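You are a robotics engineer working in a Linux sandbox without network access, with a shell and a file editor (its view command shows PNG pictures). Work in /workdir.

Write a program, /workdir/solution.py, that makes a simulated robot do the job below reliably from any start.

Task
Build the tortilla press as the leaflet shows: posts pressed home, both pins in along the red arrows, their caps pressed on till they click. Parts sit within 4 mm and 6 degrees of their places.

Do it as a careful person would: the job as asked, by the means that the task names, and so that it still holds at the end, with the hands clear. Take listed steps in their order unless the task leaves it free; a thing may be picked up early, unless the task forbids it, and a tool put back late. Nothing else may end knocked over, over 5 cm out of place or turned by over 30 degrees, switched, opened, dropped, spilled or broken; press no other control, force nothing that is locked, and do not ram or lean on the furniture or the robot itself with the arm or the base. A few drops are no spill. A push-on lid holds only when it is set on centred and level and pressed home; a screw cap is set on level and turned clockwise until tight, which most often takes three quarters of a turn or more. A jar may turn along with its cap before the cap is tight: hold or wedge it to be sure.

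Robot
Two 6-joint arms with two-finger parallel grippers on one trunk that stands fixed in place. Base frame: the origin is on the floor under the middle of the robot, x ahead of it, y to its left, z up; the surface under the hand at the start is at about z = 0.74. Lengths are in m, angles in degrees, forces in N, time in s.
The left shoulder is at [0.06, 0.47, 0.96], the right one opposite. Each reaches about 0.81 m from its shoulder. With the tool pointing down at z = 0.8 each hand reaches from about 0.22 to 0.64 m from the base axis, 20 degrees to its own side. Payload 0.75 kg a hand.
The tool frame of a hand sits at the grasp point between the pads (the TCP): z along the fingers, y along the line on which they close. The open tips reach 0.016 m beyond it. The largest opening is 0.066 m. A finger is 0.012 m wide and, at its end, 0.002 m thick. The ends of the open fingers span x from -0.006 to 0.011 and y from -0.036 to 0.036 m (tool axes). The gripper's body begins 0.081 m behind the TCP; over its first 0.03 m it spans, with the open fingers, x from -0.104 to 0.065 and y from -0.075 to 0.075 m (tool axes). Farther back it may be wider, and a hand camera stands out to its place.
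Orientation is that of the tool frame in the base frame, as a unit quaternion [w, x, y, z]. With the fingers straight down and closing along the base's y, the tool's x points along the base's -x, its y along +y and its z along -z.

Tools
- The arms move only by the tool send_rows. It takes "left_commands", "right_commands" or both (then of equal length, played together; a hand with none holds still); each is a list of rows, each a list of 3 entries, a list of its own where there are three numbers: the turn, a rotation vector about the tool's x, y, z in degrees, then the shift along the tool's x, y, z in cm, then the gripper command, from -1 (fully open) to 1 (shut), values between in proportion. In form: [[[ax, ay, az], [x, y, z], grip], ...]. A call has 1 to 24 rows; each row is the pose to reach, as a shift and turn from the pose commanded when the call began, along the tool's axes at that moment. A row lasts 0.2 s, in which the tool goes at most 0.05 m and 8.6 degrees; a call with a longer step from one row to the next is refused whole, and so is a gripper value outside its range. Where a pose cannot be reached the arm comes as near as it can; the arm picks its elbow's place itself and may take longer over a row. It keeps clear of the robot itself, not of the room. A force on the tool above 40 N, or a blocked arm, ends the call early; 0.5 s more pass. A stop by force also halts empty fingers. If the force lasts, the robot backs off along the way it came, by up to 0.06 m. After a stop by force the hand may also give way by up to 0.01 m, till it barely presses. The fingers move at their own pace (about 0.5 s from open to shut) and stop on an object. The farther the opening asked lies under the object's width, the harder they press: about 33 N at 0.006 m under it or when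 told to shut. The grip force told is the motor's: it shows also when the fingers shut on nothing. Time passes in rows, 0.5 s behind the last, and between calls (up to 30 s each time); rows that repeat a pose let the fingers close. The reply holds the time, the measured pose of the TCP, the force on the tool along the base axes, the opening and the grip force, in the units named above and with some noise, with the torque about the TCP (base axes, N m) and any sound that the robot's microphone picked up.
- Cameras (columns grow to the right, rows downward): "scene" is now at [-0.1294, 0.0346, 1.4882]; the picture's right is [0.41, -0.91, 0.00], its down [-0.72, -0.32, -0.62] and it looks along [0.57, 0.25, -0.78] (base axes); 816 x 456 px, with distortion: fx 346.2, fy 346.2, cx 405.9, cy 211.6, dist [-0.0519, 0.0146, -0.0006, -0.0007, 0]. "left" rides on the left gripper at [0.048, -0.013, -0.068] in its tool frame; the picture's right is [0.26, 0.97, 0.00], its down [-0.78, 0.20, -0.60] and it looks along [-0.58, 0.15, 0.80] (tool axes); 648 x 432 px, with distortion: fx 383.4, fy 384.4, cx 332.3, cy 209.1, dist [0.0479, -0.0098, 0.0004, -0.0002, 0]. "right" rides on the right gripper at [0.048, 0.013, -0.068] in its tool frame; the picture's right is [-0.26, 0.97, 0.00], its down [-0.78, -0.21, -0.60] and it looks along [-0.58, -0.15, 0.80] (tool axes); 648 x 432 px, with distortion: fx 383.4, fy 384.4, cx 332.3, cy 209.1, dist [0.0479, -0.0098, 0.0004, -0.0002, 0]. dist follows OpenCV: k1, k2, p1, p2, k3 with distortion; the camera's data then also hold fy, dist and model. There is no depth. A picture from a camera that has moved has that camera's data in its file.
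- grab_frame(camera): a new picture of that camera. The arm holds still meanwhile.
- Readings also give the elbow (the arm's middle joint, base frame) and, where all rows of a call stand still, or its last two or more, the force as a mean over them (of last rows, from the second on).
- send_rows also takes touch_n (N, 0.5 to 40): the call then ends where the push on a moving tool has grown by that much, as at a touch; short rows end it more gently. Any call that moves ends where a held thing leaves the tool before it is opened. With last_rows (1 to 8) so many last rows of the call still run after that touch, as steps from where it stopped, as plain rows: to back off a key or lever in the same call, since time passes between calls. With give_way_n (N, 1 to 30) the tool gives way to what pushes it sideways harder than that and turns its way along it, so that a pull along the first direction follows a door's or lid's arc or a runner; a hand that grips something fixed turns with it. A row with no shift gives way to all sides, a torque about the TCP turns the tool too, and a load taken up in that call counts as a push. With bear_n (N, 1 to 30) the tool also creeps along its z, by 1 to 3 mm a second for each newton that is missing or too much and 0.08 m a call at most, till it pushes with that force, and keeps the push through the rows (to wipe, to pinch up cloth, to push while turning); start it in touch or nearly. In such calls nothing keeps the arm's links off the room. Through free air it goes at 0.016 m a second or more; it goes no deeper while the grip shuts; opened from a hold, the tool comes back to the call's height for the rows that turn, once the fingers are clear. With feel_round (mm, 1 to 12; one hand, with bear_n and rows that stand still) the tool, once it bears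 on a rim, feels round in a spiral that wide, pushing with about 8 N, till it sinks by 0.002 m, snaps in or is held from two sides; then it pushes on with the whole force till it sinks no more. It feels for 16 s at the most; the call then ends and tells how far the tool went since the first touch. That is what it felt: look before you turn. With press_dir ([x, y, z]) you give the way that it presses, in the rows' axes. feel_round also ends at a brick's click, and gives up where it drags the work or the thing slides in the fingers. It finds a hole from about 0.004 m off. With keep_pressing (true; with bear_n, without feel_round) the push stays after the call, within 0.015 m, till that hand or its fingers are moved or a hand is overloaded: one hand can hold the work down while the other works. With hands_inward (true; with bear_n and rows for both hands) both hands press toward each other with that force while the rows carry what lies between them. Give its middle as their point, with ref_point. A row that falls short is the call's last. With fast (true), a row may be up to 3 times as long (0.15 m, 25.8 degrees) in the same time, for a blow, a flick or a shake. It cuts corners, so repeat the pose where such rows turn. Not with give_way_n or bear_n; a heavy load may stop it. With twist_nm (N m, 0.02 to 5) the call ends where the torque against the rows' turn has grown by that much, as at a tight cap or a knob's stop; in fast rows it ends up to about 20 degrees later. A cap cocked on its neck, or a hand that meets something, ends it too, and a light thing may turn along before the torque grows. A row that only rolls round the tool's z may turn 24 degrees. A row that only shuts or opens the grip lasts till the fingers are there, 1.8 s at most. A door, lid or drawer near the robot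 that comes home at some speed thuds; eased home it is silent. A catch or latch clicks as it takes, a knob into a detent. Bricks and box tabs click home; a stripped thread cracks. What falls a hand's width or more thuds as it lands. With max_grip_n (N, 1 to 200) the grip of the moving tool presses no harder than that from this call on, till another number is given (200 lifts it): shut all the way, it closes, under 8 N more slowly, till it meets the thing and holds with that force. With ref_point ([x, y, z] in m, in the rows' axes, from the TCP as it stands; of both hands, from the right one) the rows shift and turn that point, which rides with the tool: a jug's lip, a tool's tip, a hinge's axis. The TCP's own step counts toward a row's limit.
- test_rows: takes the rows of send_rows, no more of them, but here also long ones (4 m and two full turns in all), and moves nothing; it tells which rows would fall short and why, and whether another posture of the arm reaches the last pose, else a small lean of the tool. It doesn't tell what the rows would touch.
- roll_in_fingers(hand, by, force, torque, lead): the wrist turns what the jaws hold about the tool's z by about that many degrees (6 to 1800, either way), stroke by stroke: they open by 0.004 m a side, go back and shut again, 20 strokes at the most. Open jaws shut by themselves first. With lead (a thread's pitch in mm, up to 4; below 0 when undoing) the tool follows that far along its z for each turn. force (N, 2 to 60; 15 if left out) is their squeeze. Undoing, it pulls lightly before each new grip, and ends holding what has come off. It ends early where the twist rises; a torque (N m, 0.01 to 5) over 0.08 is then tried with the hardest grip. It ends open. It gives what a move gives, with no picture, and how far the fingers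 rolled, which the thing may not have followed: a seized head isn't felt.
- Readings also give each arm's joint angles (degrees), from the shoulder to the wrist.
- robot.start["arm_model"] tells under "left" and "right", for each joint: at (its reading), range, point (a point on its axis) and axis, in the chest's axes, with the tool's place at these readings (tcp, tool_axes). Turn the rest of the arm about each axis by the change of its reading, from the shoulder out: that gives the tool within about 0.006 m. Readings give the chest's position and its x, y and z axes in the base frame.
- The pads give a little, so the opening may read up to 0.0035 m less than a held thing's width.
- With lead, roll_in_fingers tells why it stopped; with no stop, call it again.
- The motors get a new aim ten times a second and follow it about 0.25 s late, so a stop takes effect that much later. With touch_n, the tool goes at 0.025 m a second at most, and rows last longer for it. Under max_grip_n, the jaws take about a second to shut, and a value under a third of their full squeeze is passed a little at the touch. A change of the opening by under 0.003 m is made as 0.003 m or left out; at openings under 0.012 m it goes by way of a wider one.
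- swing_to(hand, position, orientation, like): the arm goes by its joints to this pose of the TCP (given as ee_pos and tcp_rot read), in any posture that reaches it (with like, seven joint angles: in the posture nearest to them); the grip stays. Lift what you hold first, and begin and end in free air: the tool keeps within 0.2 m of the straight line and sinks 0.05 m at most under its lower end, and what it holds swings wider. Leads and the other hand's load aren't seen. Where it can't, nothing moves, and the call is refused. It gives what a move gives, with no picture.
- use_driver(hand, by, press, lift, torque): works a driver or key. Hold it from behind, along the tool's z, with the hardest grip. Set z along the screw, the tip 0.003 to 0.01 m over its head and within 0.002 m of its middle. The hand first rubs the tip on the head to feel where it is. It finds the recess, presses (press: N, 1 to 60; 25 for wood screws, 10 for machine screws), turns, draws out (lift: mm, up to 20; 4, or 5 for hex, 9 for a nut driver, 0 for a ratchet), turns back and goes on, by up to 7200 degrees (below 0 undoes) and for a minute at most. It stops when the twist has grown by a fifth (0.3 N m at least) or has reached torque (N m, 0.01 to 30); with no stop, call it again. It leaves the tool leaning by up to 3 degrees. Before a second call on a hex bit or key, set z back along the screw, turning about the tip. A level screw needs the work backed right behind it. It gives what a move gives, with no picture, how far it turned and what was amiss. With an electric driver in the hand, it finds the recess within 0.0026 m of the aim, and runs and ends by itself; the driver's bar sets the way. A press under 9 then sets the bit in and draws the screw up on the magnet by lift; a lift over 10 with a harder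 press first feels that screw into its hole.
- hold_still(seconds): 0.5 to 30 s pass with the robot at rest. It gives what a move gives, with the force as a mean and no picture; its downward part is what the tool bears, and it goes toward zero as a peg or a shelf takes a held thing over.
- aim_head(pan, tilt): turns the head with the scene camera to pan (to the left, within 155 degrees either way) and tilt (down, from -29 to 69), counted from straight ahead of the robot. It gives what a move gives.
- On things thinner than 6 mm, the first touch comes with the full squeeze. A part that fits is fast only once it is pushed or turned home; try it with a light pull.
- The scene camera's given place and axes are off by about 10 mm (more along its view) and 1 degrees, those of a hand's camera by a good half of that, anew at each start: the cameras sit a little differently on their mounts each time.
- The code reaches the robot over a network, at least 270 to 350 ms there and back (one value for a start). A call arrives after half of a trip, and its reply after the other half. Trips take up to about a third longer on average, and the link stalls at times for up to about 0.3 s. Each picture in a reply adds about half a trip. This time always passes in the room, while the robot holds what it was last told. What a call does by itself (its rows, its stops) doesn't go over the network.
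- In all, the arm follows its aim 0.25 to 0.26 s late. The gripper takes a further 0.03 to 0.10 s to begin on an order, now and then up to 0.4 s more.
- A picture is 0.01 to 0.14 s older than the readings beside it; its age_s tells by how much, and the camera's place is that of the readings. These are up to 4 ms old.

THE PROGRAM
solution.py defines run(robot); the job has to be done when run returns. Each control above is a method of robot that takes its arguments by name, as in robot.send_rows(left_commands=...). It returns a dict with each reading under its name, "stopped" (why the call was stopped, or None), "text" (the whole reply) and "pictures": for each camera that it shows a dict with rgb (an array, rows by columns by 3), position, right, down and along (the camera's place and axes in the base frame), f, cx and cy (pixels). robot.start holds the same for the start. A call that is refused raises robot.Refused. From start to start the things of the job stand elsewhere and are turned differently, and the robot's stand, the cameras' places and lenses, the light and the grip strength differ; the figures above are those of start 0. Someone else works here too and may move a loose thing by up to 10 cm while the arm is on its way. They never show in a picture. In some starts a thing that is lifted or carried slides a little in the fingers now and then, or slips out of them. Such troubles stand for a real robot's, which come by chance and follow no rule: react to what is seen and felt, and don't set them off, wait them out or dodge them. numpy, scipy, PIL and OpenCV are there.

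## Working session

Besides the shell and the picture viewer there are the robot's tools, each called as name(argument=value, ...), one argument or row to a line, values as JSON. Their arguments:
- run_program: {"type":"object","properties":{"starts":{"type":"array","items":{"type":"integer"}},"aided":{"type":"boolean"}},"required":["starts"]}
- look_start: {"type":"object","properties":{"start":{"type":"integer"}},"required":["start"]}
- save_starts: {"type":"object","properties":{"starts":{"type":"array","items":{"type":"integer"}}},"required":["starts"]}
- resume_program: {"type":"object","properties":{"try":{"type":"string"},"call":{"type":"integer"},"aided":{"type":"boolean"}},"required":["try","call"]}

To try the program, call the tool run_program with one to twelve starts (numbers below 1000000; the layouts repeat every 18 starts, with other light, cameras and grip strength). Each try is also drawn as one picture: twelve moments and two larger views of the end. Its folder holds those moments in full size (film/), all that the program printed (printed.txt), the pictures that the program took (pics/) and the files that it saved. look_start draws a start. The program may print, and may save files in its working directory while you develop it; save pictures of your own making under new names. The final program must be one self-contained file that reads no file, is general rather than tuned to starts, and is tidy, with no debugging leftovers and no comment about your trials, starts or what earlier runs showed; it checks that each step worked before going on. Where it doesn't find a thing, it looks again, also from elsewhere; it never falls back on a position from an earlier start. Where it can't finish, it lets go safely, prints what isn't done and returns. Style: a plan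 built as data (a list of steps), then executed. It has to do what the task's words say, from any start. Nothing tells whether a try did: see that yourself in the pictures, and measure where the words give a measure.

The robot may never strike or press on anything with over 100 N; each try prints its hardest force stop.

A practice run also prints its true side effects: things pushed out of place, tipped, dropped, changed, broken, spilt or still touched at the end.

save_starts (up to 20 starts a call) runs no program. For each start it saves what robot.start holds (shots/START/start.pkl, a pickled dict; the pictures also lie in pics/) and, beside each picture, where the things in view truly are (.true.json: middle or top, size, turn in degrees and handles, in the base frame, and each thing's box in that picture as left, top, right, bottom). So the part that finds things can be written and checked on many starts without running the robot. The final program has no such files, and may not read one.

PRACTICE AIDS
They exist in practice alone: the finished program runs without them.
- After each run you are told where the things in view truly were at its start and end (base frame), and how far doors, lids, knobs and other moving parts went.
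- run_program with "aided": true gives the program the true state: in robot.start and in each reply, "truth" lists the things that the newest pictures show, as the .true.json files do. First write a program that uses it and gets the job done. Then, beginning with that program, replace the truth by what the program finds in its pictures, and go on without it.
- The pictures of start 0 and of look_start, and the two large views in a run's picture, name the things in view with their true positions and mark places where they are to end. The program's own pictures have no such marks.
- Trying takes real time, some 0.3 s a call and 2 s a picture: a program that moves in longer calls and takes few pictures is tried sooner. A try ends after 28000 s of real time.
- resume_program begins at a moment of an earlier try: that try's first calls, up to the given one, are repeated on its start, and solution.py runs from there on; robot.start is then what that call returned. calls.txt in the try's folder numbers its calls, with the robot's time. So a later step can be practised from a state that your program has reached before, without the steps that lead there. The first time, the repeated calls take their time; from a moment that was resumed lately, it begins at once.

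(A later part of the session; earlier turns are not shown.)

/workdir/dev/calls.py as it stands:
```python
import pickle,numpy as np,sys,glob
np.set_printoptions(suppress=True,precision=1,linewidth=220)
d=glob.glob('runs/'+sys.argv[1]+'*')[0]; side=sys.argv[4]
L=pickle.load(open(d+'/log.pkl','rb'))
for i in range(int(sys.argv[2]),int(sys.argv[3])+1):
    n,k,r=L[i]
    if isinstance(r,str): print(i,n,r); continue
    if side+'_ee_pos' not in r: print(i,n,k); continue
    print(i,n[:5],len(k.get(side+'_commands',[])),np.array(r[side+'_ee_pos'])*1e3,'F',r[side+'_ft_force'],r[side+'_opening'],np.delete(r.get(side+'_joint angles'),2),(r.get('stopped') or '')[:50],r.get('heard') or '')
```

```bash
cd /workdir; python3 dev/calls.py 013_start76 606 621 right | cut -c1-150;  python3 dev/calls.py 013_start76 609 616 left | cut -c1-150; echo; W=200 dev/lg 013_start56 585 625 'scene .*(True|unseen)|unseen|route|picks|confirm|base: |plate: |post [12]: '; python3 dev/calls.py 013_start56 600 615 right | cut -c1-190
```

```text
606 send_ 6 [509.8 -91.  817. ] F [6.7, -23.3, -1.2] 0.021 [  24.1   50.7   77.9   76.1   56.6 -120.5]  
607 send_ 6 [510.  -91.  817.3] F [0.3, -29.3, -1.8] 0.021 [  24.1   50.7   77.9   76.1   56.6 -120.6]  
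608 send_ 6 [510.1 -91.7 817.7] F [-0.8, 0.2, -1.4] 0.021 [  24.    50.6   77.9   76.    56.7 -120.8] stopped in row 6 (right hand): the arm was block
609 send_ 6 [510.1 -91.4 817.6] F [0.4, 1.4, -3.5] 0.021 [  24.    50.7   78.    76.3   56.7 -121.3] stopped in row 6 (right hand): the arm was blocke
610 send_ 6 [509.7 -91.5 817. ] F [3.6, 1.1, 0.7] 0.021 [  24.1   50.7   78.    76.3   56.6 -121.3]  
611 send_ 0 [509.7 -91.4 816.8] F [4.2, 0.6, 1.7] 0.021 [  24.1   50.7   78.1   76.4   56.5 -121.3]  
612 send_ 0 [509.6 -91.6 816.2] F [3.2, 1.4, -0.4] 0.021 [  24.1   50.7   78.1   76.4   56.5 -121.3]  
613 send_ 0 [509.5 -91.8 815.8] F [2.6, 1.0, 0.6] 0.021 [  24.1   50.7   78.2   76.4   56.4 -121.3]  
614 send_ 0 [509.5 -91.8 815.7] F [2.9, 0.0, 1.7] 0.021 [  24.1   50.7   78.2   76.5   56.4 -121.4]  
615 send_ 6 [509.6 -91.8 815.7] F [0.9, -0.4, 1.3] 0.021 [  24.1   50.7   78.2   76.5   56.4 -121.5]  
616 send_ 3 [509.3 -91.2 815.3] F [0.2, 0.0, 1.2] 0.0311 [  24.1   50.7   78.2   76.5   56.4 -121.5]  
617 send_ 7 [ 507.  -116.1  820.7] F [5.2, 1.7, -1.6] 0.0311 [  21.6   48.5   81.4   74.7   58.4 -121.8]  
618 send_ 5 [ 503.  -115.8  830.8] F [-0.4, -0.2, -0.1] 0.0311 [  21.9   46.8   82.    73.2   58.8 -119.4]  
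619 swing 0 [ 503.3 -115.5  831.4] F [-0.8, -0.2, -0.2] 0.0311 [  21.9   46.8   81.9   73.3   58.9 -119.4]  
620 swing 0 [ 217.  -466.6 1072.1] F [4.8, 1.3, 2.5] 0.0311 [  0.6 -39.6 121.4   0.5  96.6   2. ]  
621 grab_frame {'camera': 'scene'}
609 send_ 6 [505.5  27.7 819.3] F [-1.0, 0.8, -0.3] 0.0206 [  35.    47.5   86.8  108.1   34.2 -149.1] stopped in row 6 (right hand): the arm was bloc
610 send_ 6 [505.6  27.9 819.1] F [1.3, -1.7, -0.8] 0.0206 [  35.    47.5   86.9  108.2   34.2 -149.4]  
611 send_ 6 [505.5  28.1 818.9] F [3.8, -3.5, 0.7] 0.0206 [  35.    47.5   87.   108.5   34.2 -149.8]  
612 send_ 3 [505.5  28.2 818.7] F [3.3, -2.8, -0.4] 0.0304 [  35.    47.5   87.1  108.8   34.2 -150.1]  
613 send_ 7 [496.6  53.8 829. ] F [1.6, -1.2, -0.9] 0.0304 [  33.    43.1   93.7  109.6   36.3 -153.1]  
614 send_ 5 [496.3  54.9 846.2] F [0.9, 0.1, -1.0] 0.0304 [  33.    40.6   94.4  107.    35.5 -150.1]  
615 send_ 0 [495.9  54.9 846. ] F [0.2, -0.1, -0.7] 0.0304 [  33.    40.6   94.4  106.9   35.5 -150. ]  
616 send_ 0 [495.8  54.9 846. ] F [0.5, -0.4, -0.7] 0.0304 [  33.    40.6   94.4  106.9   35.5 -150. ]  

#585 > regrip cap 2 cap[41. 112. 65.] (right) 0
#585 > close_on right cap 2 G[18. -0. 12. -156. -0. 90.] [28. 37. 96. 86. 48. -108.]
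#588 right cap 2: True seen 17 sh 1.00 su 2 [2.8 0.8 -0.7 0. -0. -0.] err [-5.4 4.5 0.6]
#590 right cap 2: True seen 86 sh 1.00 su 1 [0. -0. -0.7 0. 0.1 0.1] err [-5.5 4.4 0.4]
#592 < settle 0.86 
#593 < hold right p [474.1 -58.7 816.6] F [-2.1, -1.9, 0.0] op 0.021 off [1.2 -0. -0.2 -0. 0.2 0.] 
#595 < take_view True cpu 1.3
#595 > regrip pin 2 pin[-39. 112. 65.] (left) False
#595 > close_on left pin 2 G[-15. 0. 10. 0. 120. 0.] [25. 43. 84. 78. 56. -137.]
#601 left pin 2: True seen 93 sh 0.85 su 8 [0.5 -2.8 -4. -0. -1.6 -0.2] err [-6.6 4.2 0.4]
#602 < settle 0.95 
#603 < hold left p [491. 55.5 814.2] F [0.5, -0.8, -0.1] op 0.0207 off [-0.3 0. 0.8 -0. 0. -0.] 
#604 < advance (0 2) met -0.0 out 0.4 aside 0.4 deg 0.2 [-0.4 -0.6 0.2 -0. -0.1 0.2] left p [490.7 55.3 814.] F [2.4, -0.5, -1.2] op 0.0207 
#604 > enter right cap 2 cap[41. 112. 65.] (right left)
#605 < advance (0.002) met -0.0 out 0.2 aside 0.1 deg 0.3 [0.2 -0.1 -0. 0. -0. 0.3] right p [473.9 -57.7 817.] F [0.6, 1.1, -1.4] op 0.021 
#606 < push [-2. -8. -0.] right p [474.4 -57.3 817.4] F [0.0, -7.4, -1.1] op 0.021 | [2. 8. 0.] left p [490.5 55.1 814.] F [-0.9, 9.7, 0.3] op 0.0207 
#607 < push [-3. -14. -0.] right p [474.2 -57.2 816.7] F [-2.6, -15.1, -0.5] op 0.021 | [3. 14. 0.] left p [490.6 54.4 814.4] F [6.7, 13.8, -0.4] op 0.0204 
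#608 < push [-4. -20. -0.] right p [474.2 -57.1 816.8] F [-3.8, -20.3, -1.2] op 0.021 | [4. 20. 0.] left p [490.3 54.2 814.6] F [3.9, 20.0, 0.3] op 0.0204 
#609 < push [-5. -25. -0.] right p [473.9 -55.8 817.] F [-6.1, -25.7, -1.5] op 0.021 | [5. 25. 0.] left p [490. 54.3 815.3] F [8.7, 21.8, -1.9] op 0.0204 
#610 < push [-6. -31. -0.] right p [473.2 -52.7 818.3] F [-4.9, -26.8, -1.3] op 0.021 | [6. 31. 0.] left p [489.7 54.8 815.3] F [3.5, 27.7, -2.3] op 0.0207 
#611 STOPPED stopped in row 5 (left hand): the arm was blocked (hand on something outside); the commanded pose is now the measured one
#611 < push [-8. -37. -0.] right p [473.3 -52.3 818.6] F [-1.7, -1.5, -1.2] op 0.0207 | [8. 37. 0.] left p [490.4 56.3 815.4] F [-1.7, -0.2, -0.4] op 0.0207 
#612 STOPPED stopped in row 6 (left hand): the arm was blocked (hand on something outside); the commanded pose is now the measured one
#612 < push [-9. -43. -0.] right p [473.2 -50.9 818.9] F [-0.9, -0.1, -2.2] op 0.0207 | [9. 43. 0.] left p [490. 57.9 815.5] F [-1.2, 0.1, -3.6] op 0.0207 
#613 < push [0. 0. 0.] right p [473.1 -51.2 818.3] F [3.1, 0.7, 0.2] op 0.0207 | [0. 0. 0.] left p [489.9 57.8 814.8] F [1.6, -0.2, 1.3] op 0.0207 
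#613 PRINT plate cap: the cap did not click
#613 > recover
#613 > let_go left base
#614 < push [0. 0. 0.] left p [490.1 57.8 814.1] F [-3.7, 2.8, 3.3] op 0.0207 
#614 > back_off left 0.0307
#617 > let_go right base
#618 < push [0. 0. 0.] right p [473. -51.8 816.8] F [1.2, -0.2, 1.7] op 0.0207 
#618 > back_off right 0.0307
#621 > begin cap[41. 112. 65.] (right)
#621 > take_stock
#624 > regrip cap 2 cap[41. 112. 65.] (right) 1
#624 > close_on right cap 2 G[36. 0. -9. 0. -75. 0.] [28. 39. 110. -57. -56. 7.]
600 send_ 0 [466.2 -56.8 808.1] F [-1.4, 0.0, 0.0] 0.021 [  31.3   46.    89.7   88.3   45.5 -115.7]  
601 grab_frame {'camera': 'left'}
602 send_ 0 [466.2 -56.7 808.2] F [-1.3, -0.5, 0.1] 0.021 [  31.3   46.    89.7   88.3   45.5 -115.7]  
603 send_ 0 [466.2 -56.7 808.3] F [-0.9, -0.2, -0.1] 0.021 [  31.3   46.    89.6   88.3   45.5 -115.7]  
604 send_ 0 [466.2 -56.7 808.2] F [-1.2, -0.4, -0.1] 0.021 [  31.3   46.    89.6   88.2   45.5 -115.7]  
605 send_ 4 [465.5 -56.8 807.1] F [0.6, 1.1, -1.4] 0.021 [  31.4   45.9   89.8   88.2   45.2 -115.8]  
606 send_ 6 [466.  -56.4 807.5] F [0.0, -7.4, -1.1] 0.021 [  31.4   45.9   89.8   88.5   45.1 -116.3]  
607 send_ 6 [465.8 -56.3 806.8] F [-2.6, -15.1, -0.5] 0.021 [  31.5   45.9   89.8   88.4   44.9 -116.5]  
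608 send_ 6 [465.8 -56.2 807. ] F [-3.8, -20.3, -1.2] 0.021 [  31.5   45.9   89.8   88.4   44.8 -116.5]  
609 send_ 6 [465.6 -54.8 807.1] F [-6.1, -25.7, -1.5] 0.021 [  31.7   45.9   89.8   88.5   44.7 -116.4]  
610 send_ 6 [464.8 -51.7 808.5] F [-4.9, -26.8, -1.3] 0.021 [  32.    45.9   89.6   88.8   44.4 -116.3]  
611 send_ 6 [465.  -51.4 808.8] F [-1.7, -1.5, -1.2] 0.0207 [  32.1   45.9   89.4   88.3   44.4 -116.1] stopped in row 5 (left hand): the arm was blocked  
612 send_ 6 [464.9 -49.9 809.1] F [-0.9, -0.1, -2.2] 0.0207 [  32.2   45.9   89.4   88.6   44.2 -116.6] stopped in row 6 (left hand): the arm was blocked  
613 send_ 6 [464.8 -50.2 808.5] F [3.1, 0.7, 0.2] 0.0207 [  32.2   45.9   89.5   88.9   44.1 -116.8]  
614 send_ 0 [464.8 -50.4 808. ] F [3.2, 1.5, -0.3] 0.0207 [  32.3   45.9   89.5   88.9   44.  -116.8]  
615 send_ 0 [464.7 -50.5 807.5] F [3.5, 0.5, 0.6] 0.0207 [  32.2   45.9   89.5   88.8   44.  -116.8]  
```

```bash
cd /workdir; ls; cat build.sh; wc -l src/*; ls dev
```

```text
build.sh
dev
pics
runs
shots
solution.py
src
start0
#!/bin/bash
# usage: build.sh [extra dev files...]
cd /workdir
cat src/[a-z]_*.py | grep -v -E '^from [a-z]_[a-z]+ import \*$' > /tmp/sol.py
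for f in "$@"; do echo >> /tmp/sol.py; cat $f >> /tmp/sol.py; done
cp /tmp/sol.py solution.py; python3 -c "import ast;ast.parse(open('/workdir/solution.py').read())" && wc -l solution.py
   109 src/a_geo.py
   192 src/b_shapes.py
   130 src/c_arms.py
   286 src/d_see.py
   128 src/e_find.py
   129 src/f_world.py
   272 src/g_rig.py
   285 src/h_look.py
   286 src/i_plan.py
   379 src/j_handle.py
   341 src/k_build.py
    66 src/l_job.py
  2603 total
G.pkl
blk.py
c1.py
c2.py
c3.py
c4.py
c5.py
calls.py
capgap.py
dev.py
devrt.py
dry.py
e1.py
e2.py
e3.py
ed.py
fake.py
final.py
fitview.py
forcetips.py
geo.py
kin.py
lay.py
lg
mont.py
off.py
parts_dev.py
presses.py
rec.py
replay.py
resume.py
see.py
shapes.py
tfind.py
top.py
util.py
x1.py
x2.py
x_press.py
```

```bash
cd /workdir; cat src/k_build.py
```

```text
from j_handle import *

# ---------------------------------------------------------------- building the press

FORCES = (8, 14, 20, 26, 32, 38, 44)
LAID = ('plate', 'lever')
PIN_STAGES = (0.068, 0.049, 0.031, 0.016, 0.0015)
LIGHT_GRIP, FIRM_GRIP = 8, 16
NUDGES = 0.0015 * np.array([(0, 0), (0, 0), (1, 0), (-1, 0), (0, 1), (0, -1)])


def nudges(place):
    """Small shifts across the way in, to try one after the other."""
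    return NUDGES @ np.array([np.cross(place.way, Y), Y]) * (place.kind not in LAID)


class Builder(Handler):
    """Sets the parts in their places and checks each."""

    def __init__(self, robot):
        super().__init__(robot)
        self.at_work, self.entered, self.attempt = None, False, 0

    def standing(self, name, place):
        """How far a part is short of its place along the way in, how far aside, and by how many degrees it is turned."""
        T = self.world.at(name, 'base')
        goal = nearest_goal(place, T)
        miss = move(goal, place.lead) - move(T, place.lead)
        return miss @ place.way, norm(miss - (miss @ place.way) * place.way), gap(T, goal)[1]

    def started(self, name, place):
        out, aside, degrees = self.standing(name, place)
        return -0.008 < out < place.stroke - 0.003 and aside < (0.005 if 'post' in place.kind else 0.012) and degrees < 10

    def in_line(self, name, place, out, aside=np.zeros(3)):
        """The part's pose on the base, in line with its place and that far short of it."""
        return pose(None, aside - out * place.way) @ nearest_goal(place, self.world.at(name, 'base'))

    def tool_for(self, name, place, out, aside=np.zeros(3)):
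        return self.world.at('base') @ self.in_line(name, place, out, aside) @ inv(self.world.local[name])

    def way(self, place):
        return self.world.at('base')[:3, :3] @ place.way

    def posts(self):
        return [name for name in self.fitted.values() if 'post' in name]

    def seat(self, name, place, out, doubt, slack):
        """Notes that a part is led by its hole or socket; the doubt and the slack along it are in mm."""
        world, along = self.world, abs(place.way)
        world.put(name, self.in_line(name, place, out), spread(0.3 + doubt * along, 0.5), 'base', place.kind)
        world.slack[name] = spread(slack * along, 0)

    # -- watching a part go in

    def neighbours(self, name, place):
        """The base and the parts on it that stand near a place."""
        world, point = self.world, move(place.goal, place.lead)
        return ['base'] + [other for other in world.riders('base') if other != name and
                           outside(move(inv(world.local[other]), point), world.shape(other).solids) < 0.07]

    def inspect(self, cameras, name, place):
        """Looks at a part and at where it belongs."""
        pictures, seen = [self.snap(camera) for camera in cameras], {}
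        for other in self.neighbours(name, place) + [name]:
            seen[other] = []
            for picture in pictures:
                seen[other].append(self.spot(picture, other, stays=other == 'base' and True in seen[other]))
        missed = any(there is False and picture.fits['base'].seen > 100 for there, picture in zip(seen['base'], pictures))
        if missed and not any(True in seen[other] for other in seen if other == 'base' or other in self.posts()):
            raise Trouble('the base is not where it was')
        if False in seen[name] and True not in seen[name]:
            self.lose_sight(name)
            raise Trouble(f'the {place.kind} is not where it should be')

    def jostled(self, name):
        """After a touch, the base may have shifted and the part slid in the fingers."""
        world = self.world
        world.loosen('base', level(world.at('base'), 0.4, 0.2))
        world.loosen(name, in_fingers(world.local[name], 0.6, 1.2))

    def watch(self, side, name, place):
        """Brings the free hand's camera to where it tells most about how the part stands. Gives the cameras to look with."""
        world, other = self.world, OTHER[side]
        if world.held(other):
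            return [side]
        home = self.tool_for(name, place, 0)
        stops = np.array([self.tool_for(name, place, place.stroke / 2), home, home @ shift(z=-0.03), shift(z=0.02) @ home @ shift(z=-0.03)])
        keep_off = [body for q in joints_near(side, stops, world.joints(side)) if np.isfinite(q).all() for body in arm_bodies(side, q, 0.05)]
        mouth = move(world.at('base') @ place.goal, place.lead) - 1.15 * place.stroke * self.way(place)
        groups = [[name], [n for n in self.neighbours(name, place) if n == 'base' or n in self.posts()]]
        to_mouth = adjoint(pose(None, -mouth) @ world.at(name))
        known = to_mouth @ world.doubt(name, 'base') @ to_mouth.T + spread(0.2, 0.2)
        if self.arms[other].opening < WIDEST - 0.003:
            self.set_grip(other, WIDEST)
        return [other, side] if self.take_view(other, mouth, groups, keep_off=keep_off, known=known) else [side]

    def line_up(self, side, name, place, out, cameras, aside=np.zeros(3)):
        world = self.world
        for _ in range(3):
            self.inspect(cameras, name, place)
            T = self.tool_for(name, place, out, aside)
            distance, degrees = gap(world.at(side), T)
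            far = distance > 0.004 or degrees > 2
            if far:
                self.line(side, T, 0.04)
            self.settle(side, T, move(world.local[name], place.lead), self.way(place))
            if not far:
                return

    # -- the stages of setting a part in

    def offer(self, names, place, sides):
        """Fetches a part and holds it just short of its place."""
        side, name, posture = self.bring(names, place, sides)
        self.park(OTHER[side])
        self.go(side, posture)
        self.inspect([side], name, place)
        self.at_work, self.entered = (side, name, place), False
        self.line(side, self.tool_for(name, place, place.stroke + 0.008))
        if place.kind in ROUND_PARTS:
            self.inspect(self.watch(side, name, place)[:1], name, place)
        return side, name, self.watch(side, name, place)

    def take_hold(self, name, sides, grasps, costs=0.0, push=np.zeros(3)):
        """Shuts one of the hands on a part that is on the base, with room to push it that far. Gives hand and grasp."""
        world, T = self.world, self.world.at(name)
        frames = T @ SPINS if KIT[name] in ROUND_PARTS else T[None]
        free = [side for side in SIDES if not world.held(side)]
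        choices = {side: self.choose(side, frames, grasps, lambda at: np.concatenate([pick_stops(at)[:3], [pose(None, push) @ at]]),
                                     [OPEN_BY] * 3 + [LET_GO_BY], self.bodies([name, *free]), costs) for side in sides if side in free}
        side = min(choices, key=lambda side: choices[side].costs.min(), default=None)
        if not side or not np.isfinite(choices[side].costs.min()):
            raise NoWay(f'there is no way to take hold of the {KIT[name]} on the base')
        g = choices[side].costs.argmin()
        self.park(OTHER[side])
        world.reframe(name, inv(T) @ frames[choices[side].frames[g]])
        self.close_on(side, name, grasps.only(g), choices[side].postures[g])
        return side, grasps.only(g)

    def regrip(self, name, place, sides, by_tips=False):
        """Takes hold of a part that is in its opening or, lest the fingers slide, sets their shut tips on its end."""
        grasps, push = (PRODS if by_tips else GRASPS)[place.kind], max(self.standing(name, place)[0] - 0.002, 0) * self.way(place)
        costs = slant(grasps, place) + pressing(place, pose(None, push) @ self.world.at(name) @ grasps.poses)
        side, grasp = self.take_hold(name, sides, grasps, costs + 0.4 * self.rng.random(len(grasps.costs)), push)
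        self.hold(side, name, grasp)
        return side

    def begin(self, place, sides=tuple(SIDES)):
        """Gets a part into a hand at its place, newly offered or taken hold of again. Gives hand, part and cameras."""
        world = self.world
        names = [name for name, kind in KIT.items() if kind == place.kind and name not in self.fitted.values()]
        self.take_stock()
        self.find_missing()
        for name in names:
            if world.parent[name] not in SIDES and self.started(name, place):
                nearly_home = place.kind not in ('pin', *LAID) and self.standing(name, place)[0] < 0.004
                side = self.regrip(name, place, sides, nearly_home and self.attempt % 2)
                self.at_work, self.entered = (side, name, place), True
                return side, name, self.watch(side, name, place)
        self.centre_base(9 / (1 + 3 * self.attempt))
        if place.kind == 'plate':
            self.lift_and_centre(names[0], place)
        return self.offer(names, place, sides)

    def advance(self, side, name, place, out, force=1.0, aside=np.zeros(3), sway=0.0):
        """Moves a part along the way in, swaying from side to side if it has to find a slot. Gives the force it meets."""
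        depths = np.linspace(self.standing(name, place)[0], out, 7)[1:-1] if sway else ()
        via = [self.tool_for(name, place, depth, (-1) ** i * sway * X) for i, depth in enumerate(depths)]
        self.line(side, self.tool_for(name, place, out, aside), 0.01 if sway else 0.025, via, free=False, force=-force * self.way(place))
        self.jostled(name)
        return -self.arms[side].force @ self.way(place) * (self.standing(name, place)[0] > out + 0.0005)

    def enter(self, side, name, place, cameras):
        """Gets the leading end of the part into its opening. Gives the cameras that now watch it."""
        for attempt, aside in enumerate(nudges(place)):
            if self.entered:
                break
            if attempt % 2:
                cameras = self.watch(side, name, place) if not self.world.held(OTHER[side]) else cameras
            self.line_up(side, name, place, place.stroke + 0.0035, cameras, aside)
            if place.kind != 'pin' or self.advance(side, name, place, place.stroke - 0.004, 0.5, aside) < 6:
                sway = min(0.001 * (attempt + 1), 0.0025) * (place.kind in LAID)
                self.advance(side, name, place, place.stroke - 0.009, 0.5, aside, sway)
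            self.inspect(cameras, name, place)
            self.entered = self.standing(name, place)[0] < place.stroke - 0.0045
            if not self.entered:
                self.line(side, pose(None, -0.006 * self.way(place)) @ self.world.at(side), free=False)
                self.jostled(name)
        if not self.entered:
            raise Trouble(f'the {place.kind} does not go in')
        return cameras

    def press(self, *work):
        """Presses parts toward their places, harder each time, till something snaps home. Gives whether it did."""
        for force in FORCES:
            if 'snap' in self.heard:
                break
            self.push({side: (self.tool_for(name, place, self.standing(name, place)[0]), -force * self.way(place))
                       for side, name, place in work})
        self.relax(*[side for side, _, _ in work])
        return 'snap' in self.heard

    def leave(self, side, name, place):
        """Lets go of a part that is in its opening."""
        out = self.standing(name, place)[0]
        self.let_go(side, 'base')
        if place.kind not in LAID:
            self.seat(name, place, out, 2, 12 if place.kind == 'pin' else 4)

    def finish(self, label, cameras, short):
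        """Lets go and checks that the part sits in its place."""
        (side, name, place), self.at_work = self.at_work, None
        self.leave(side, name, place)
        self.inspect(cameras, name, place)
        out, aside, degrees = self.standing(name, place)
        if out > short or aside > 0.0022 or degrees > 4:
            raise Trouble(f'the {place.kind} is {1000 * out:.1f} mm short of its place and {1000 * aside:.1f} mm aside')
        self.fitted[label] = name

    # -- the steps of the leaflet

    def fit_post(self, label, places):
        """Presses a post into whichever of two sockets is empty and harder to get at."""
        world = self.world
        empty = [place for place in places if not any(self.started(name, place) for name in self.posts())]
        loose = [world.at(name)[:3, 3] for name in world.kind if KIT[name] == places[0].kind and world.parent[name] is None]
        begun = [place for place in empty for name in world.kind if KIT[name] == place.kind and self.started(name, place)]
        source = shoulder(nearer_side(np.mean(loose or [-Y], 0)))
        place = max(begun or empty, key=lambda place: abs((world.at('base') @ place.goal)[1, 3] - source[1]))
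        self.heard *= bool(begun)
        side, name, cameras = self.begin(place)
        cameras = self.enter(side, name, place, cameras)
        self.advance(side, name, place, 0)
        snapped = self.press((side, name, place))
        self.finish(label, cameras, 0.003 if snapped else 0.0005)
        self.seat(name, place, 0, 0, 0)

    def lay(self, label, place):
        """Lays the plate or the lever down with its end between two posts."""
        side, name, cameras = self.begin(place)
        cameras = self.enter(side, name, place, cameras)
        self.advance(side, name, place, 0.004, 0)
        self.inspect(cameras, name, place)
        self.settle(side, self.tool_for(name, place, 0.004), move(self.world.local[name], place.lead), Z, tries=3, free=False)
        self.advance(side, name, place, -0.001, self.arms[side].weight + 1.5)
        self.finish(label, cameras, 0.002)
        self.world.slack[name] = spread(np.array([0.5, 1.5, 0.3]), np.array([0.3, 0.3, 0.7]))

    def steady(self, side, place):
        """Holds the post at the far end of a pin's way, so that the base stays put. Gives whether it can."""
        far_end = move(place.goal, place.lead)
        post = min(self.posts(), key=lambda name: norm(self.world.local[name][:3, 3] - far_end))
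        try:
            self.take_hold(post, [side], GRASPS[KIT[post]])
        except NoWay:
            return False
        return True

    def fit_pin(self, label, place):
        """Slides a pin through in a light grip, so that it lines itself up. If it sticks, the other hand holds the press."""
        side, name, cameras = self.begin(place)
        stuck, steadied = 2 * self.entered, False
        cameras = self.enter(side, name, place, cameras)
        for attempt, aside in enumerate(nudges(place)):
            if stuck + attempt >= 2 and not steadied:
                steadied = self.steady(OTHER[side], place)
            self.set_grip(side, 0, FIRM_GRIP if steadied else LIGHT_GRIP)
            stages = [out for out in PIN_STAGES if out < self.standing(name, place)[0] - 0.003]
            if all(self.advance(side, name, place, out, 1.5, aside) < (14 if steadied else 7) for out in stages):
                break
            self.advance(side, name, place, self.standing(name, place)[0] + 0.004, 0)
            self.inspect(cameras, name, place)
        if steadied:
            self.back_off(OTHER[side], self.arms[OTHER[side]].opening + LET_GO_BY)
        self.finish(label, cameras, 0.009)

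    def fit_cap(self, label, place, pin_label, pin_place):
        """Presses a cap on with one hand while the other backs the pin's head."""
        world, pin = self.world, self.fitted[pin_label]
        side, name, cameras = self.begin(place, [nearer_side(move(world.at('base'), X))])
        if not self.entered:
            self.heard = ''
            self.line_up(side, name, place, place.stroke + 0.005, cameras)
        backer = self.regrip(pin, pin_place, [OTHER[side]], self.arms[side].width < KNOB)
        self.arms[backer].weight = 0.0
        self.advance(backer, pin, pin_place, 0, 2)
        self.enter(side, name, place, [side, backer])
        self.advance(side, name, place, 0.002)
        if not self.press((side, name, place), (backer, pin, pin_place)):
            raise Trouble('the cap did not click')
        world.loosen('base', level(world.at('base'), 2, 1))
        self.fitted[label], self.at_work = name, None
        self.leave(side, name, place)
        self.leave(backer, pin, pin_place)

    def check_press(self, places):
        """Looks the finished press over, from as many sides as it takes to see every part."""
        world, unseen = self.world, list(self.fitted.values())[::-1]
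        self.take_stock()
        for side in 4 * list(SIDES):
            self.set_grip(side, WIDEST)
            name = min(unseen[:3], key=lambda name: norm(world.at(name)[:3, 3] - shoulder(side)))
            if self.take_view(side, move(world.at(name), world.shape(name).middle), [[name], unseen], (0.24, 0.3)):
                seen = self.look(side, 'base', *self.fitted.values())
                unseen = [name for name in unseen if not seen[name]]
            self.park(side)
            if not unseen:
                break
        for label, name in self.fitted.items():
            place = min((place for place in places if place.kind == KIT[name]), key=lambda place: self.standing(name, place)[1])
            out, aside, degrees = self.standing(name, place)
            if name in unseen or np.hypot(out, aside) > 0.004 or degrees > 6:
                raise Trouble(f'the {label} is not seen in its place')

    # -- mishaps

    def recover(self):
        """After a mishap: what is in its opening is let go there, what isn't is drawn back, and so are empty hands."""
        world = self.world
        for side in SIDES:
            name = world.held(side)
            if name in self.fitted.values():
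                self.let_go(side, 'base')
            elif not name and clearance(self.moving(side, world.joints(side)[None]), self.bodies([side]))[0] < 0.012:
                self.back_off(side, min(self.arms[side].opening + LET_GO_BY, WIDEST))
        if self.at_work:
            (side, name, place), self.at_work = self.at_work, None
            if world.held(side) != name:
                self.back_off(side, 0.03)
            elif self.entered and place.kind not in LAID:
                self.leave(side, name, place)
            else:
                back = max(place.stroke + 0.012 - self.standing(name, place)[0], 0.012)
                self.line(side, pose(None, -back * self.way(place)) @ world.at(side), free=False)

    def empty_hand(self, side):
        """Sets down what a hand still holds, and takes the hand out of the way."""
        if self.world.held(side):
            self.set_aside(self.world.held(side), ())
        self.park(side)
```

```bash
cd /workdir; cat src/g_rig.py src/l_job.py
```

```text
from f_world import *

# ---------------------------------------------------------------- driving the robot

SAG = np.array([0, 3.0, 1.0, 6.5, 3.5, 0])
STICK, STICK_UNDER_LOAD = np.array([[0.15, 0, 0, 0.14, 0.18, 0.28], [0, 2.3, 1.2, 0, 0, 0]])
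STIFFNESS = np.radians([140, 210, 260, 75, 110, 13])
RELUCTANCE = np.array([0.05, 0.12, 0.15, 0.04, 0.04, 0.01])
SWEEP = np.radians([0.55, 0.55, 0.4, 0.15, 0.2, 0.1])
RAISE = np.array([0, -14, 0, 0, 0, 0])
PARKED = np.array([0.0, -40, 122, 0, 98, 0])


class Trouble(Exception):
    """A step did not go as planned."""


class NoWay(Trouble):
    """The arm can't make a move; nothing has moved."""


def lag(side, q, way, force=np.zeros(3)):
    """By how many degrees each joint comes to rest beyond its aim, moving that way with a force on the tool."""
    J, R = jacobian(side, q), tool_at(side, q)[:3, :3]
    lever = -R[2] @ (J[:3] + np.cross(J[3:].T, (-0.015, 0, -0.1)).T)
    return SAG * lever - way * (STICK + STICK_UNDER_LOAD * abs(lever)) + force @ R @ J[:3] / STIFFNESS


def pinned(side, q, T, degrees):
    """Rounded joint readings, made to agree with the tool's pose as it is told."""
    J = jacobian(side, q)
    miss = twist_of(inv(tool_at(side, q)) @ T)
    doubt = np.radians(0.04) ** 2
    return q + np.degrees(doubt * J.T @ np.linalg.solve(doubt * J @ J.T + spread(0.05, degrees), miss))


class Arm:
    def __init__(self):
        self.aim, self.aim_known, self.mount, self.force = None, False, None, np.zeros(3)
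        self.grip, self.opening, self.width, self.weight = -1.0, WIDEST, 0.0, 0.0
        self.drift = np.zeros((3, 6))


class Rig:
    """The robot's controls, in terms of where things truly are."""

    def __init__(self, robot):
        self.robot, self.world, self.rng = robot, World(), np.random.default_rng(0)
        self.arms = {side: Arm() for side in SIDES}
        self.fixtures, self.heard = [(np.eye(4), TRUNK)], ''
        self.note(robot.start)
        for side in SIDES:
            self.lose_aim(side)

    def note(self, reply):
        for side, arm in self.arms.items():
            if side + '_ee_pos' in reply:
                q = np.delete(reply[side + '_joint angles'], 2)
                T = pose(Rotation.from_quat(np.roll(reply[side + '_tcp_rot'], -1)).as_matrix(), reply[side + '_ee_pos'])
                self.world.read(side, pinned(side, q, T, 0.06))
                arm.opening, arm.force = reply[side + '_opening'], np.array(reply[side + '_ft_force'])
        self.heard += str(reply.get('heard') or '')
        return reply

    def call(self, control, **arguments):
        try:
            return self.note(getattr(self.robot, control)(**arguments))
        except self.robot.Refused as refusal:
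            raise NoWay(f'the robot refused a move: {refusal}')

    def check_hands(self):
        for side, arm in self.arms.items():
            name = self.world.held(side)
            if name and arm.opening < arm.width - 0.005:
                kind, arm.weight = self.world.kind[name], 0.0
                self.world.forget(name)
                raise Trouble(f'the {kind} slipped out of the {side} hand')

    def lose_aim(self, side):
        """Guesses the motors' aim from the readings, once a move has been cut short."""
        arm = self.arms[side]
        arm.aim, arm.aim_known = self.aim_for(side, self.world.q[side], np.zeros(6), arm.force + arm.weight * Z), False

    def aim_for(self, side, q, way, force=np.zeros(3)):
        arm = self.arms[side]
        return q - lag(side, q, way, force - arm.weight * Z) - arm.drift[way.astype(int), range(6)]

    def reading_for(self, side, T, near):
        """The joint readings at which the tool truly is at T."""
        world = self.world
        q = joints_near(side, T @ inv(world.local[side]), near + world.offsets[side]) - world.offsets[side]
        if not np.isfinite(q).all():
            raise Trouble('a pose is out of reach')
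        return q

    # -- plain moves

    def play(self, aims, **options):
        """Sends the arms through lists of joint aims, all of one length, as rows."""
        aims = {side: np.vstack([self.arms[side].aim, path]) for side, path in aims.items()}
        poses = [tool_at(side, path) for side, path in aims.items()]
        steps = np.max([np.maximum(d / 0.04, a / 7) for d, a in (gap(T[:-1], T[1:]) for T in poses)], 0)
        times = np.concatenate([i + np.arange(1, n + 1) / n for i, n in enumerate(np.floor(steps).astype(int) + 1)])
        for first in range(0, len(times), 24):
            rows, ends = {}, {}
            for side, path in aims.items():
                arm = self.arms[side]
                q = np.array([np.interp(times[first:first + 24], range(len(path)), joint) for joint in path.T]).T
                rows[side + '_commands'] = [[np.degrees(v[3:]).tolist(), (100 * v[:3]).tolist(), arm.grip]
                                            for v in twist_of(inv(tool_at(side, arm.aim)) @ tool_at(side, q))]
                ends[side] = q[-1]
            reply = self.call('send_rows', **rows, **options)
            reply['stopped'] = reply['stopped'] or ('a row was out of reach' if 'out of reach' in reply['text'] else None)
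            for side in aims:
                self.arms[side].aim = ends[side]
                if reply['stopped'] or abs(ends[side] - self.world.q[side]).max() > 30:
                    self.lose_aim(side)
            if reply['stopped']:
                break
        self.check_hands()
        return reply

    def swing(self, side, q):
        aim = self.aim_for(side, q, np.zeros(6))
        T = tool_at(side, aim)
        reply = self.call('swing_to', hand=side, position=T[:3, 3].tolist(), like=np.insert(aim, 2, 0).tolist(),
                          orientation=np.roll(Rotation.from_matrix(T[:3, :3]).as_quat(), 1).tolist())
        self.arms[side].aim, self.arms[side].aim_known = aim, True
        if reply['stopped']:
            self.lose_aim(side)
        self.check_hands()
        if reply['stopped']:
            raise Trouble(f'the arm was stopped: {reply["stopped"]}')

    def travel(self, side, q):
        """Goes to a posture as swing does, but in rows."""
        start, aim = self.arms[side].aim, self.aim_for(side, q, np.zeros(6))
        tools = tool_at(side, np.linspace(start, aim, 21))
        distance, degrees = gap(tools[:-1], tools[1:])
        step = 0.03 - 0.0035 * self.arms[side].weight
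        count = int(max(20 * distance.max() / step, 20 * degrees.max() / 6.8, abs(aim - start).max() / 9)) + 1
        reply = self.play({side: np.vstack([np.linspace(start, aim, count + 1)[1:], aim])})
        if reply['stopped'] or abs(self.world.q[side] - q).max() > 15:
            raise Trouble(f'the arm did not get to its posture: {reply["stopped"]}')

    def set_grip(self, side, opening, squeeze=200):
        arm = self.arms[side]
        arm.grip = float(np.clip(1 - 2 * opening / WIDEST, -1, 1))
        return self.play({side: [arm.aim] * 3}, max_grip_n=squeeze)

    def follow(self, side, path, free=True, force=np.zeros(3), **options):
        """Moves through joint readings, leading each joint by its friction, and eases off at the end."""
        arm, start = self.arms[side], self.world.q[side]
        steps = np.diff(np.vstack([start, path]), axis=0)
        ways = np.sign(steps) * (abs(steps).sum(0) > 0.06)
        aims = [self.aim_for(side, q, way, force) for q, way in zip(path, ways)]
        reply = self.play({side: aims + aims[-1:] * 2 + [self.aim_for(side, path[-1], np.zeros(6), force)]}, **options)
        if free and reply['stopped']:
            raise Trouble(f'the arm was stopped: {reply["stopped"]}')
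        if free:
            way, miss = ways[-1].astype(int), np.clip(self.world.q[side] - path[-1], -0.7, 0.7)
            arm.drift += 0.1 * miss * abs(way)
            arm.drift[way, range(6)] += 0.15 * miss * abs(way)
        return reply

    def line(self, side, T, speed=0.06, via=(), **options):
        """Moves the tool straight to T, or by way of other poses."""
        stops, q, path = [self.world.at(side), *via, T], self.world.q[side], []
        for A, B in zip(stops, stops[1:]):
            distance, degrees = gap(A, B)
            for P in between(A, B, int(max(distance / (0.2 * speed), degrees / 5)) + 1):
                q = self.reading_for(side, P, q)
                path.append(q)
        return self.follow(side, np.array(path), **options)

    def settle(self, side, T, point=np.zeros(3), loose=np.zeros(3), within=0.0006, tries=5, **options):
        """Nudges the joints until a point that rides with the tool is where it would be with the tool at T.

        An error along the loose direction counts for little."""
        at_point = adjoint(pose(None, -point))
        weights = np.diag([1, 1, 1, 0.04, 0.04, 0.04])
        along = loose @ T[:3, :3]
        weights[:3, :3] -= 0.75 * np.outer(along, along)
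        for attempt in range(tries + 1):
            miss = weights @ at_point @ twist_of(inv(self.world.at(side)) @ T)
            if norm(miss) < within or attempt == tries:
                return norm(miss)
            J = weights @ at_point @ jacobian(side, self.world.joints(side))
            step = np.degrees(np.linalg.solve(J.T @ J + np.diag(RELUCTANCE ** 2), J.T @ miss))
            self.follow(side, (self.world.q[side] + step * (abs(step) > 0.06))[None], **options)

    def push(self, loads):
        """Leans on things: each hand aims at a pose and, beyond it, as far as it takes to meet a force."""
        aims = {}
        for side, (T, force) in loads.items():
            aim = self.aim_for(side, self.reading_for(side, T, self.world.q[side]), np.zeros(6), force)
            aims[side] = np.vstack([np.linspace(self.arms[side].aim, aim, 5)[1:], [aim] * 2])
        return self.play(aims)

    def relax(self, *sides):
        """Takes the load off hands where they stand."""
        self.push({side: (self.world.at(side), self.arms[side].weight * Z) for side in sides})

    # -- keeping clear

    def bodies(self, ignore=()):
        """All that is known to stand in the room, as pairs of a pose and a shape."""
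        world = self.world
        bodies = [(world.at(name), world.shape(name)) for name in world.kind
                  if name not in ignore and world.parent[name] not in set(ignore) & set(SIDES)]
        for side, arm in self.arms.items():
            if side not in ignore:
                bodies += arm_bodies(side, world.joints(side), arm.opening)
        return bodies + self.fixtures

    def moving(self, side, q):
        """The arm and what it holds, at true joint angles."""
        bodies = arm_bodies(side, q, self.arms[side].opening)
        held = self.world.held(side)
        return bodies + ([(bodies[0][0] @ self.world.local[held], self.world.shape(held))] if held else [])

    def route(self, side, goal):
        """Waypoints, in true joint angles, from where the arm is to the goal."""
        start, obstacles, held = self.world.joints(side), self.bodies([side]), self.world.held(side)
        ends = clearance(self.moving(side, np.array([start, goal])), obstacles)
        if ends[1] < 0.004:
            raise NoWay('there is no room for the arm where it should go')
        heavy = held and self.world.kind[held] == 'plate'

        def clear(a, b):
            q = np.linspace(a, b, int(norm((b - a) * SWEEP) / 0.012) + 3)
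            tool = tool_at(side, q)
            need = np.min([end - 0.002 + 0.15 * norm((q - e) * SWEEP, axis=1) for end, e in zip(ends, (start, goal))], 0)
            if tool[:, 2, 3].min() < min(tool[0, 2, 3], tool[-1, 2, 3]) - 0.03:
                return False
            if heavy and angle((tool @ self.world.local[held])[:, :3, 2], Z).max() > 35:
                return False
            return all((clearance(self.moving(side, q[part]), obstacles) > np.minimum(need[part], 0.025)).all()
                       for part in (slice(1, None, 5), slice(None)))

        if clear(start, goal):
            return [goal]
        for attempt in range(400):
            share = self.rng.uniform(0.2, 0.8)
            noise = self.rng.standard_normal((2, 6)) * (1, 1, 1, 2, 2, 2) * min(1 + attempt / 6, 30)
            ways = [start + share * (goal - start)] if attempt % 2 == 0 else [start, goal]
            lift = RAISE * self.rng.uniform(0.3, min(0.6 + attempt / 15, 2))
            ways = [np.clip(q + n + lift, LOWEST + 5, HIGHEST - 5) for q, n in zip(ways, noise)]
            stops = [start] + ways + [goal]
            if min(abs(q[4]) for q in ways) < 25:
                continue
            if (clearance(self.moving(side, np.array(ways)), obstacles) > 0.025).all() and all(map(clear, stops, stops[1:])):
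                return stops[1:]
        raise NoWay('there is no clear way for the arm')

    def go(self, side, goal):
        """Takes the arm to a posture by a clear way. What it holds is carried in rows."""
        for q in self.route(side, goal):
            q, carrying = q - self.world.offsets[side], self.world.held(side)
            if carrying:
                self.travel(side, q)
            if not carrying or not self.arms[side].aim_known:
                try:
                    self.swing(side, q)
                except NoWay:
                    self.travel(side, q)

    def park(self, *sides):
        """Takes empty hands out of the way."""
        for side in sides or SIDES:
            if not self.world.held(side) and abs(self.world.joints(side) - PARKED).max() > 8:
                self.go(side, PARKED)
from k_build import *

# ---------------------------------------------------------------- the job


def sockets(kind, y):
    return [Place(kind, shift(x, y, DECK), -Z, TENON, (0, 0, -TENON)) for x in (-SOCKET_X, SOCKET_X)]


def hinge(kind, y):
    """The places of the pin and of its cap at a pair of posts."""
    head = shift(-SOCKET_X - 0.01, y, DECK + POST_HOLE[kind])
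    return Place('pin', head, X, SHAFT, (SHAFT, 0, 0)), Place('cap', head @ shift(SHAFT - 0.014), -X, 0.014, (0, 0, 0))


SHORT_SOCKETS, TALL_SOCKETS = sockets('short post', SOCKET_Y), sockets('tall post', -SOCKET_Y)
PLATE = Place('plate', shift(z=DECK), -Z, 0.028, (0, SOCKET_Y, 0.02))
LEVER = Place('lever', shift(0, -SOCKET_Y, DECK + RIB_TOP), -Z, 0.028, (0, 0, 0.011))
PLATE_PIN, PLATE_CAP = hinge('short post', SOCKET_Y)
LEVER_PIN, LEVER_CAP = hinge('tall post', -SOCKET_Y)
PLACES = [*SHORT_SOCKETS, *TALL_SOCKETS, PLATE, LEVER, PLATE_PIN, PLATE_CAP, LEVER_PIN, LEVER_CAP]

PLAN = [
    ('find the kit', lambda builder, _: builder.survey()),
    ('bring the base within reach', lambda builder, _: builder.centre_base()),
    ('first short post', Builder.fit_post, SHORT_SOCKETS),
    ('second short post', Builder.fit_post, SHORT_SOCKETS),
    ('first tall post', Builder.fit_post, TALL_SOCKETS),
    ('second tall post', Builder.fit_post, TALL_SOCKETS),
    ('plate', Builder.lay, PLATE),
    ('plate pin', Builder.fit_pin, PLATE_PIN),
    ('plate cap', Builder.fit_cap, PLATE_CAP, 'plate pin', PLATE_PIN),
    ('lever', Builder.lay, LEVER),
    ('lever pin', Builder.fit_pin, LEVER_PIN),
    ('lever cap', Builder.fit_cap, LEVER_CAP, 'lever pin', LEVER_PIN),
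    ('look the press over', lambda builder, _: builder.check_press(PLACES)),
]
TRIES = 7


def carry_out(builder, label, action, *arguments):
    """Tries a step until it has worked, or too often."""
    for builder.attempt in range(TRIES):
        try:
            if builder.attempt:
                builder.recover()
            action(builder, label, *arguments)
            return True
        except Exception as trouble:
            print(f'{label}: {trouble}')
    return False


def build(builder, steps):
    for done, step in enumerate(steps):
        if not carry_out(builder, *step):
            carry_out(builder, 'let go', lambda builder, _: builder.recover())
            for side in SIDES:
                carry_out(builder, 'clear the hands', lambda builder, _: builder.empty_hand(side))
            print('Not done:', ', '.join(label for label, *_ in steps[done:]))
            return
    print('The press is built.')


def run(robot):
    build(Builder(robot), PLAN)
```

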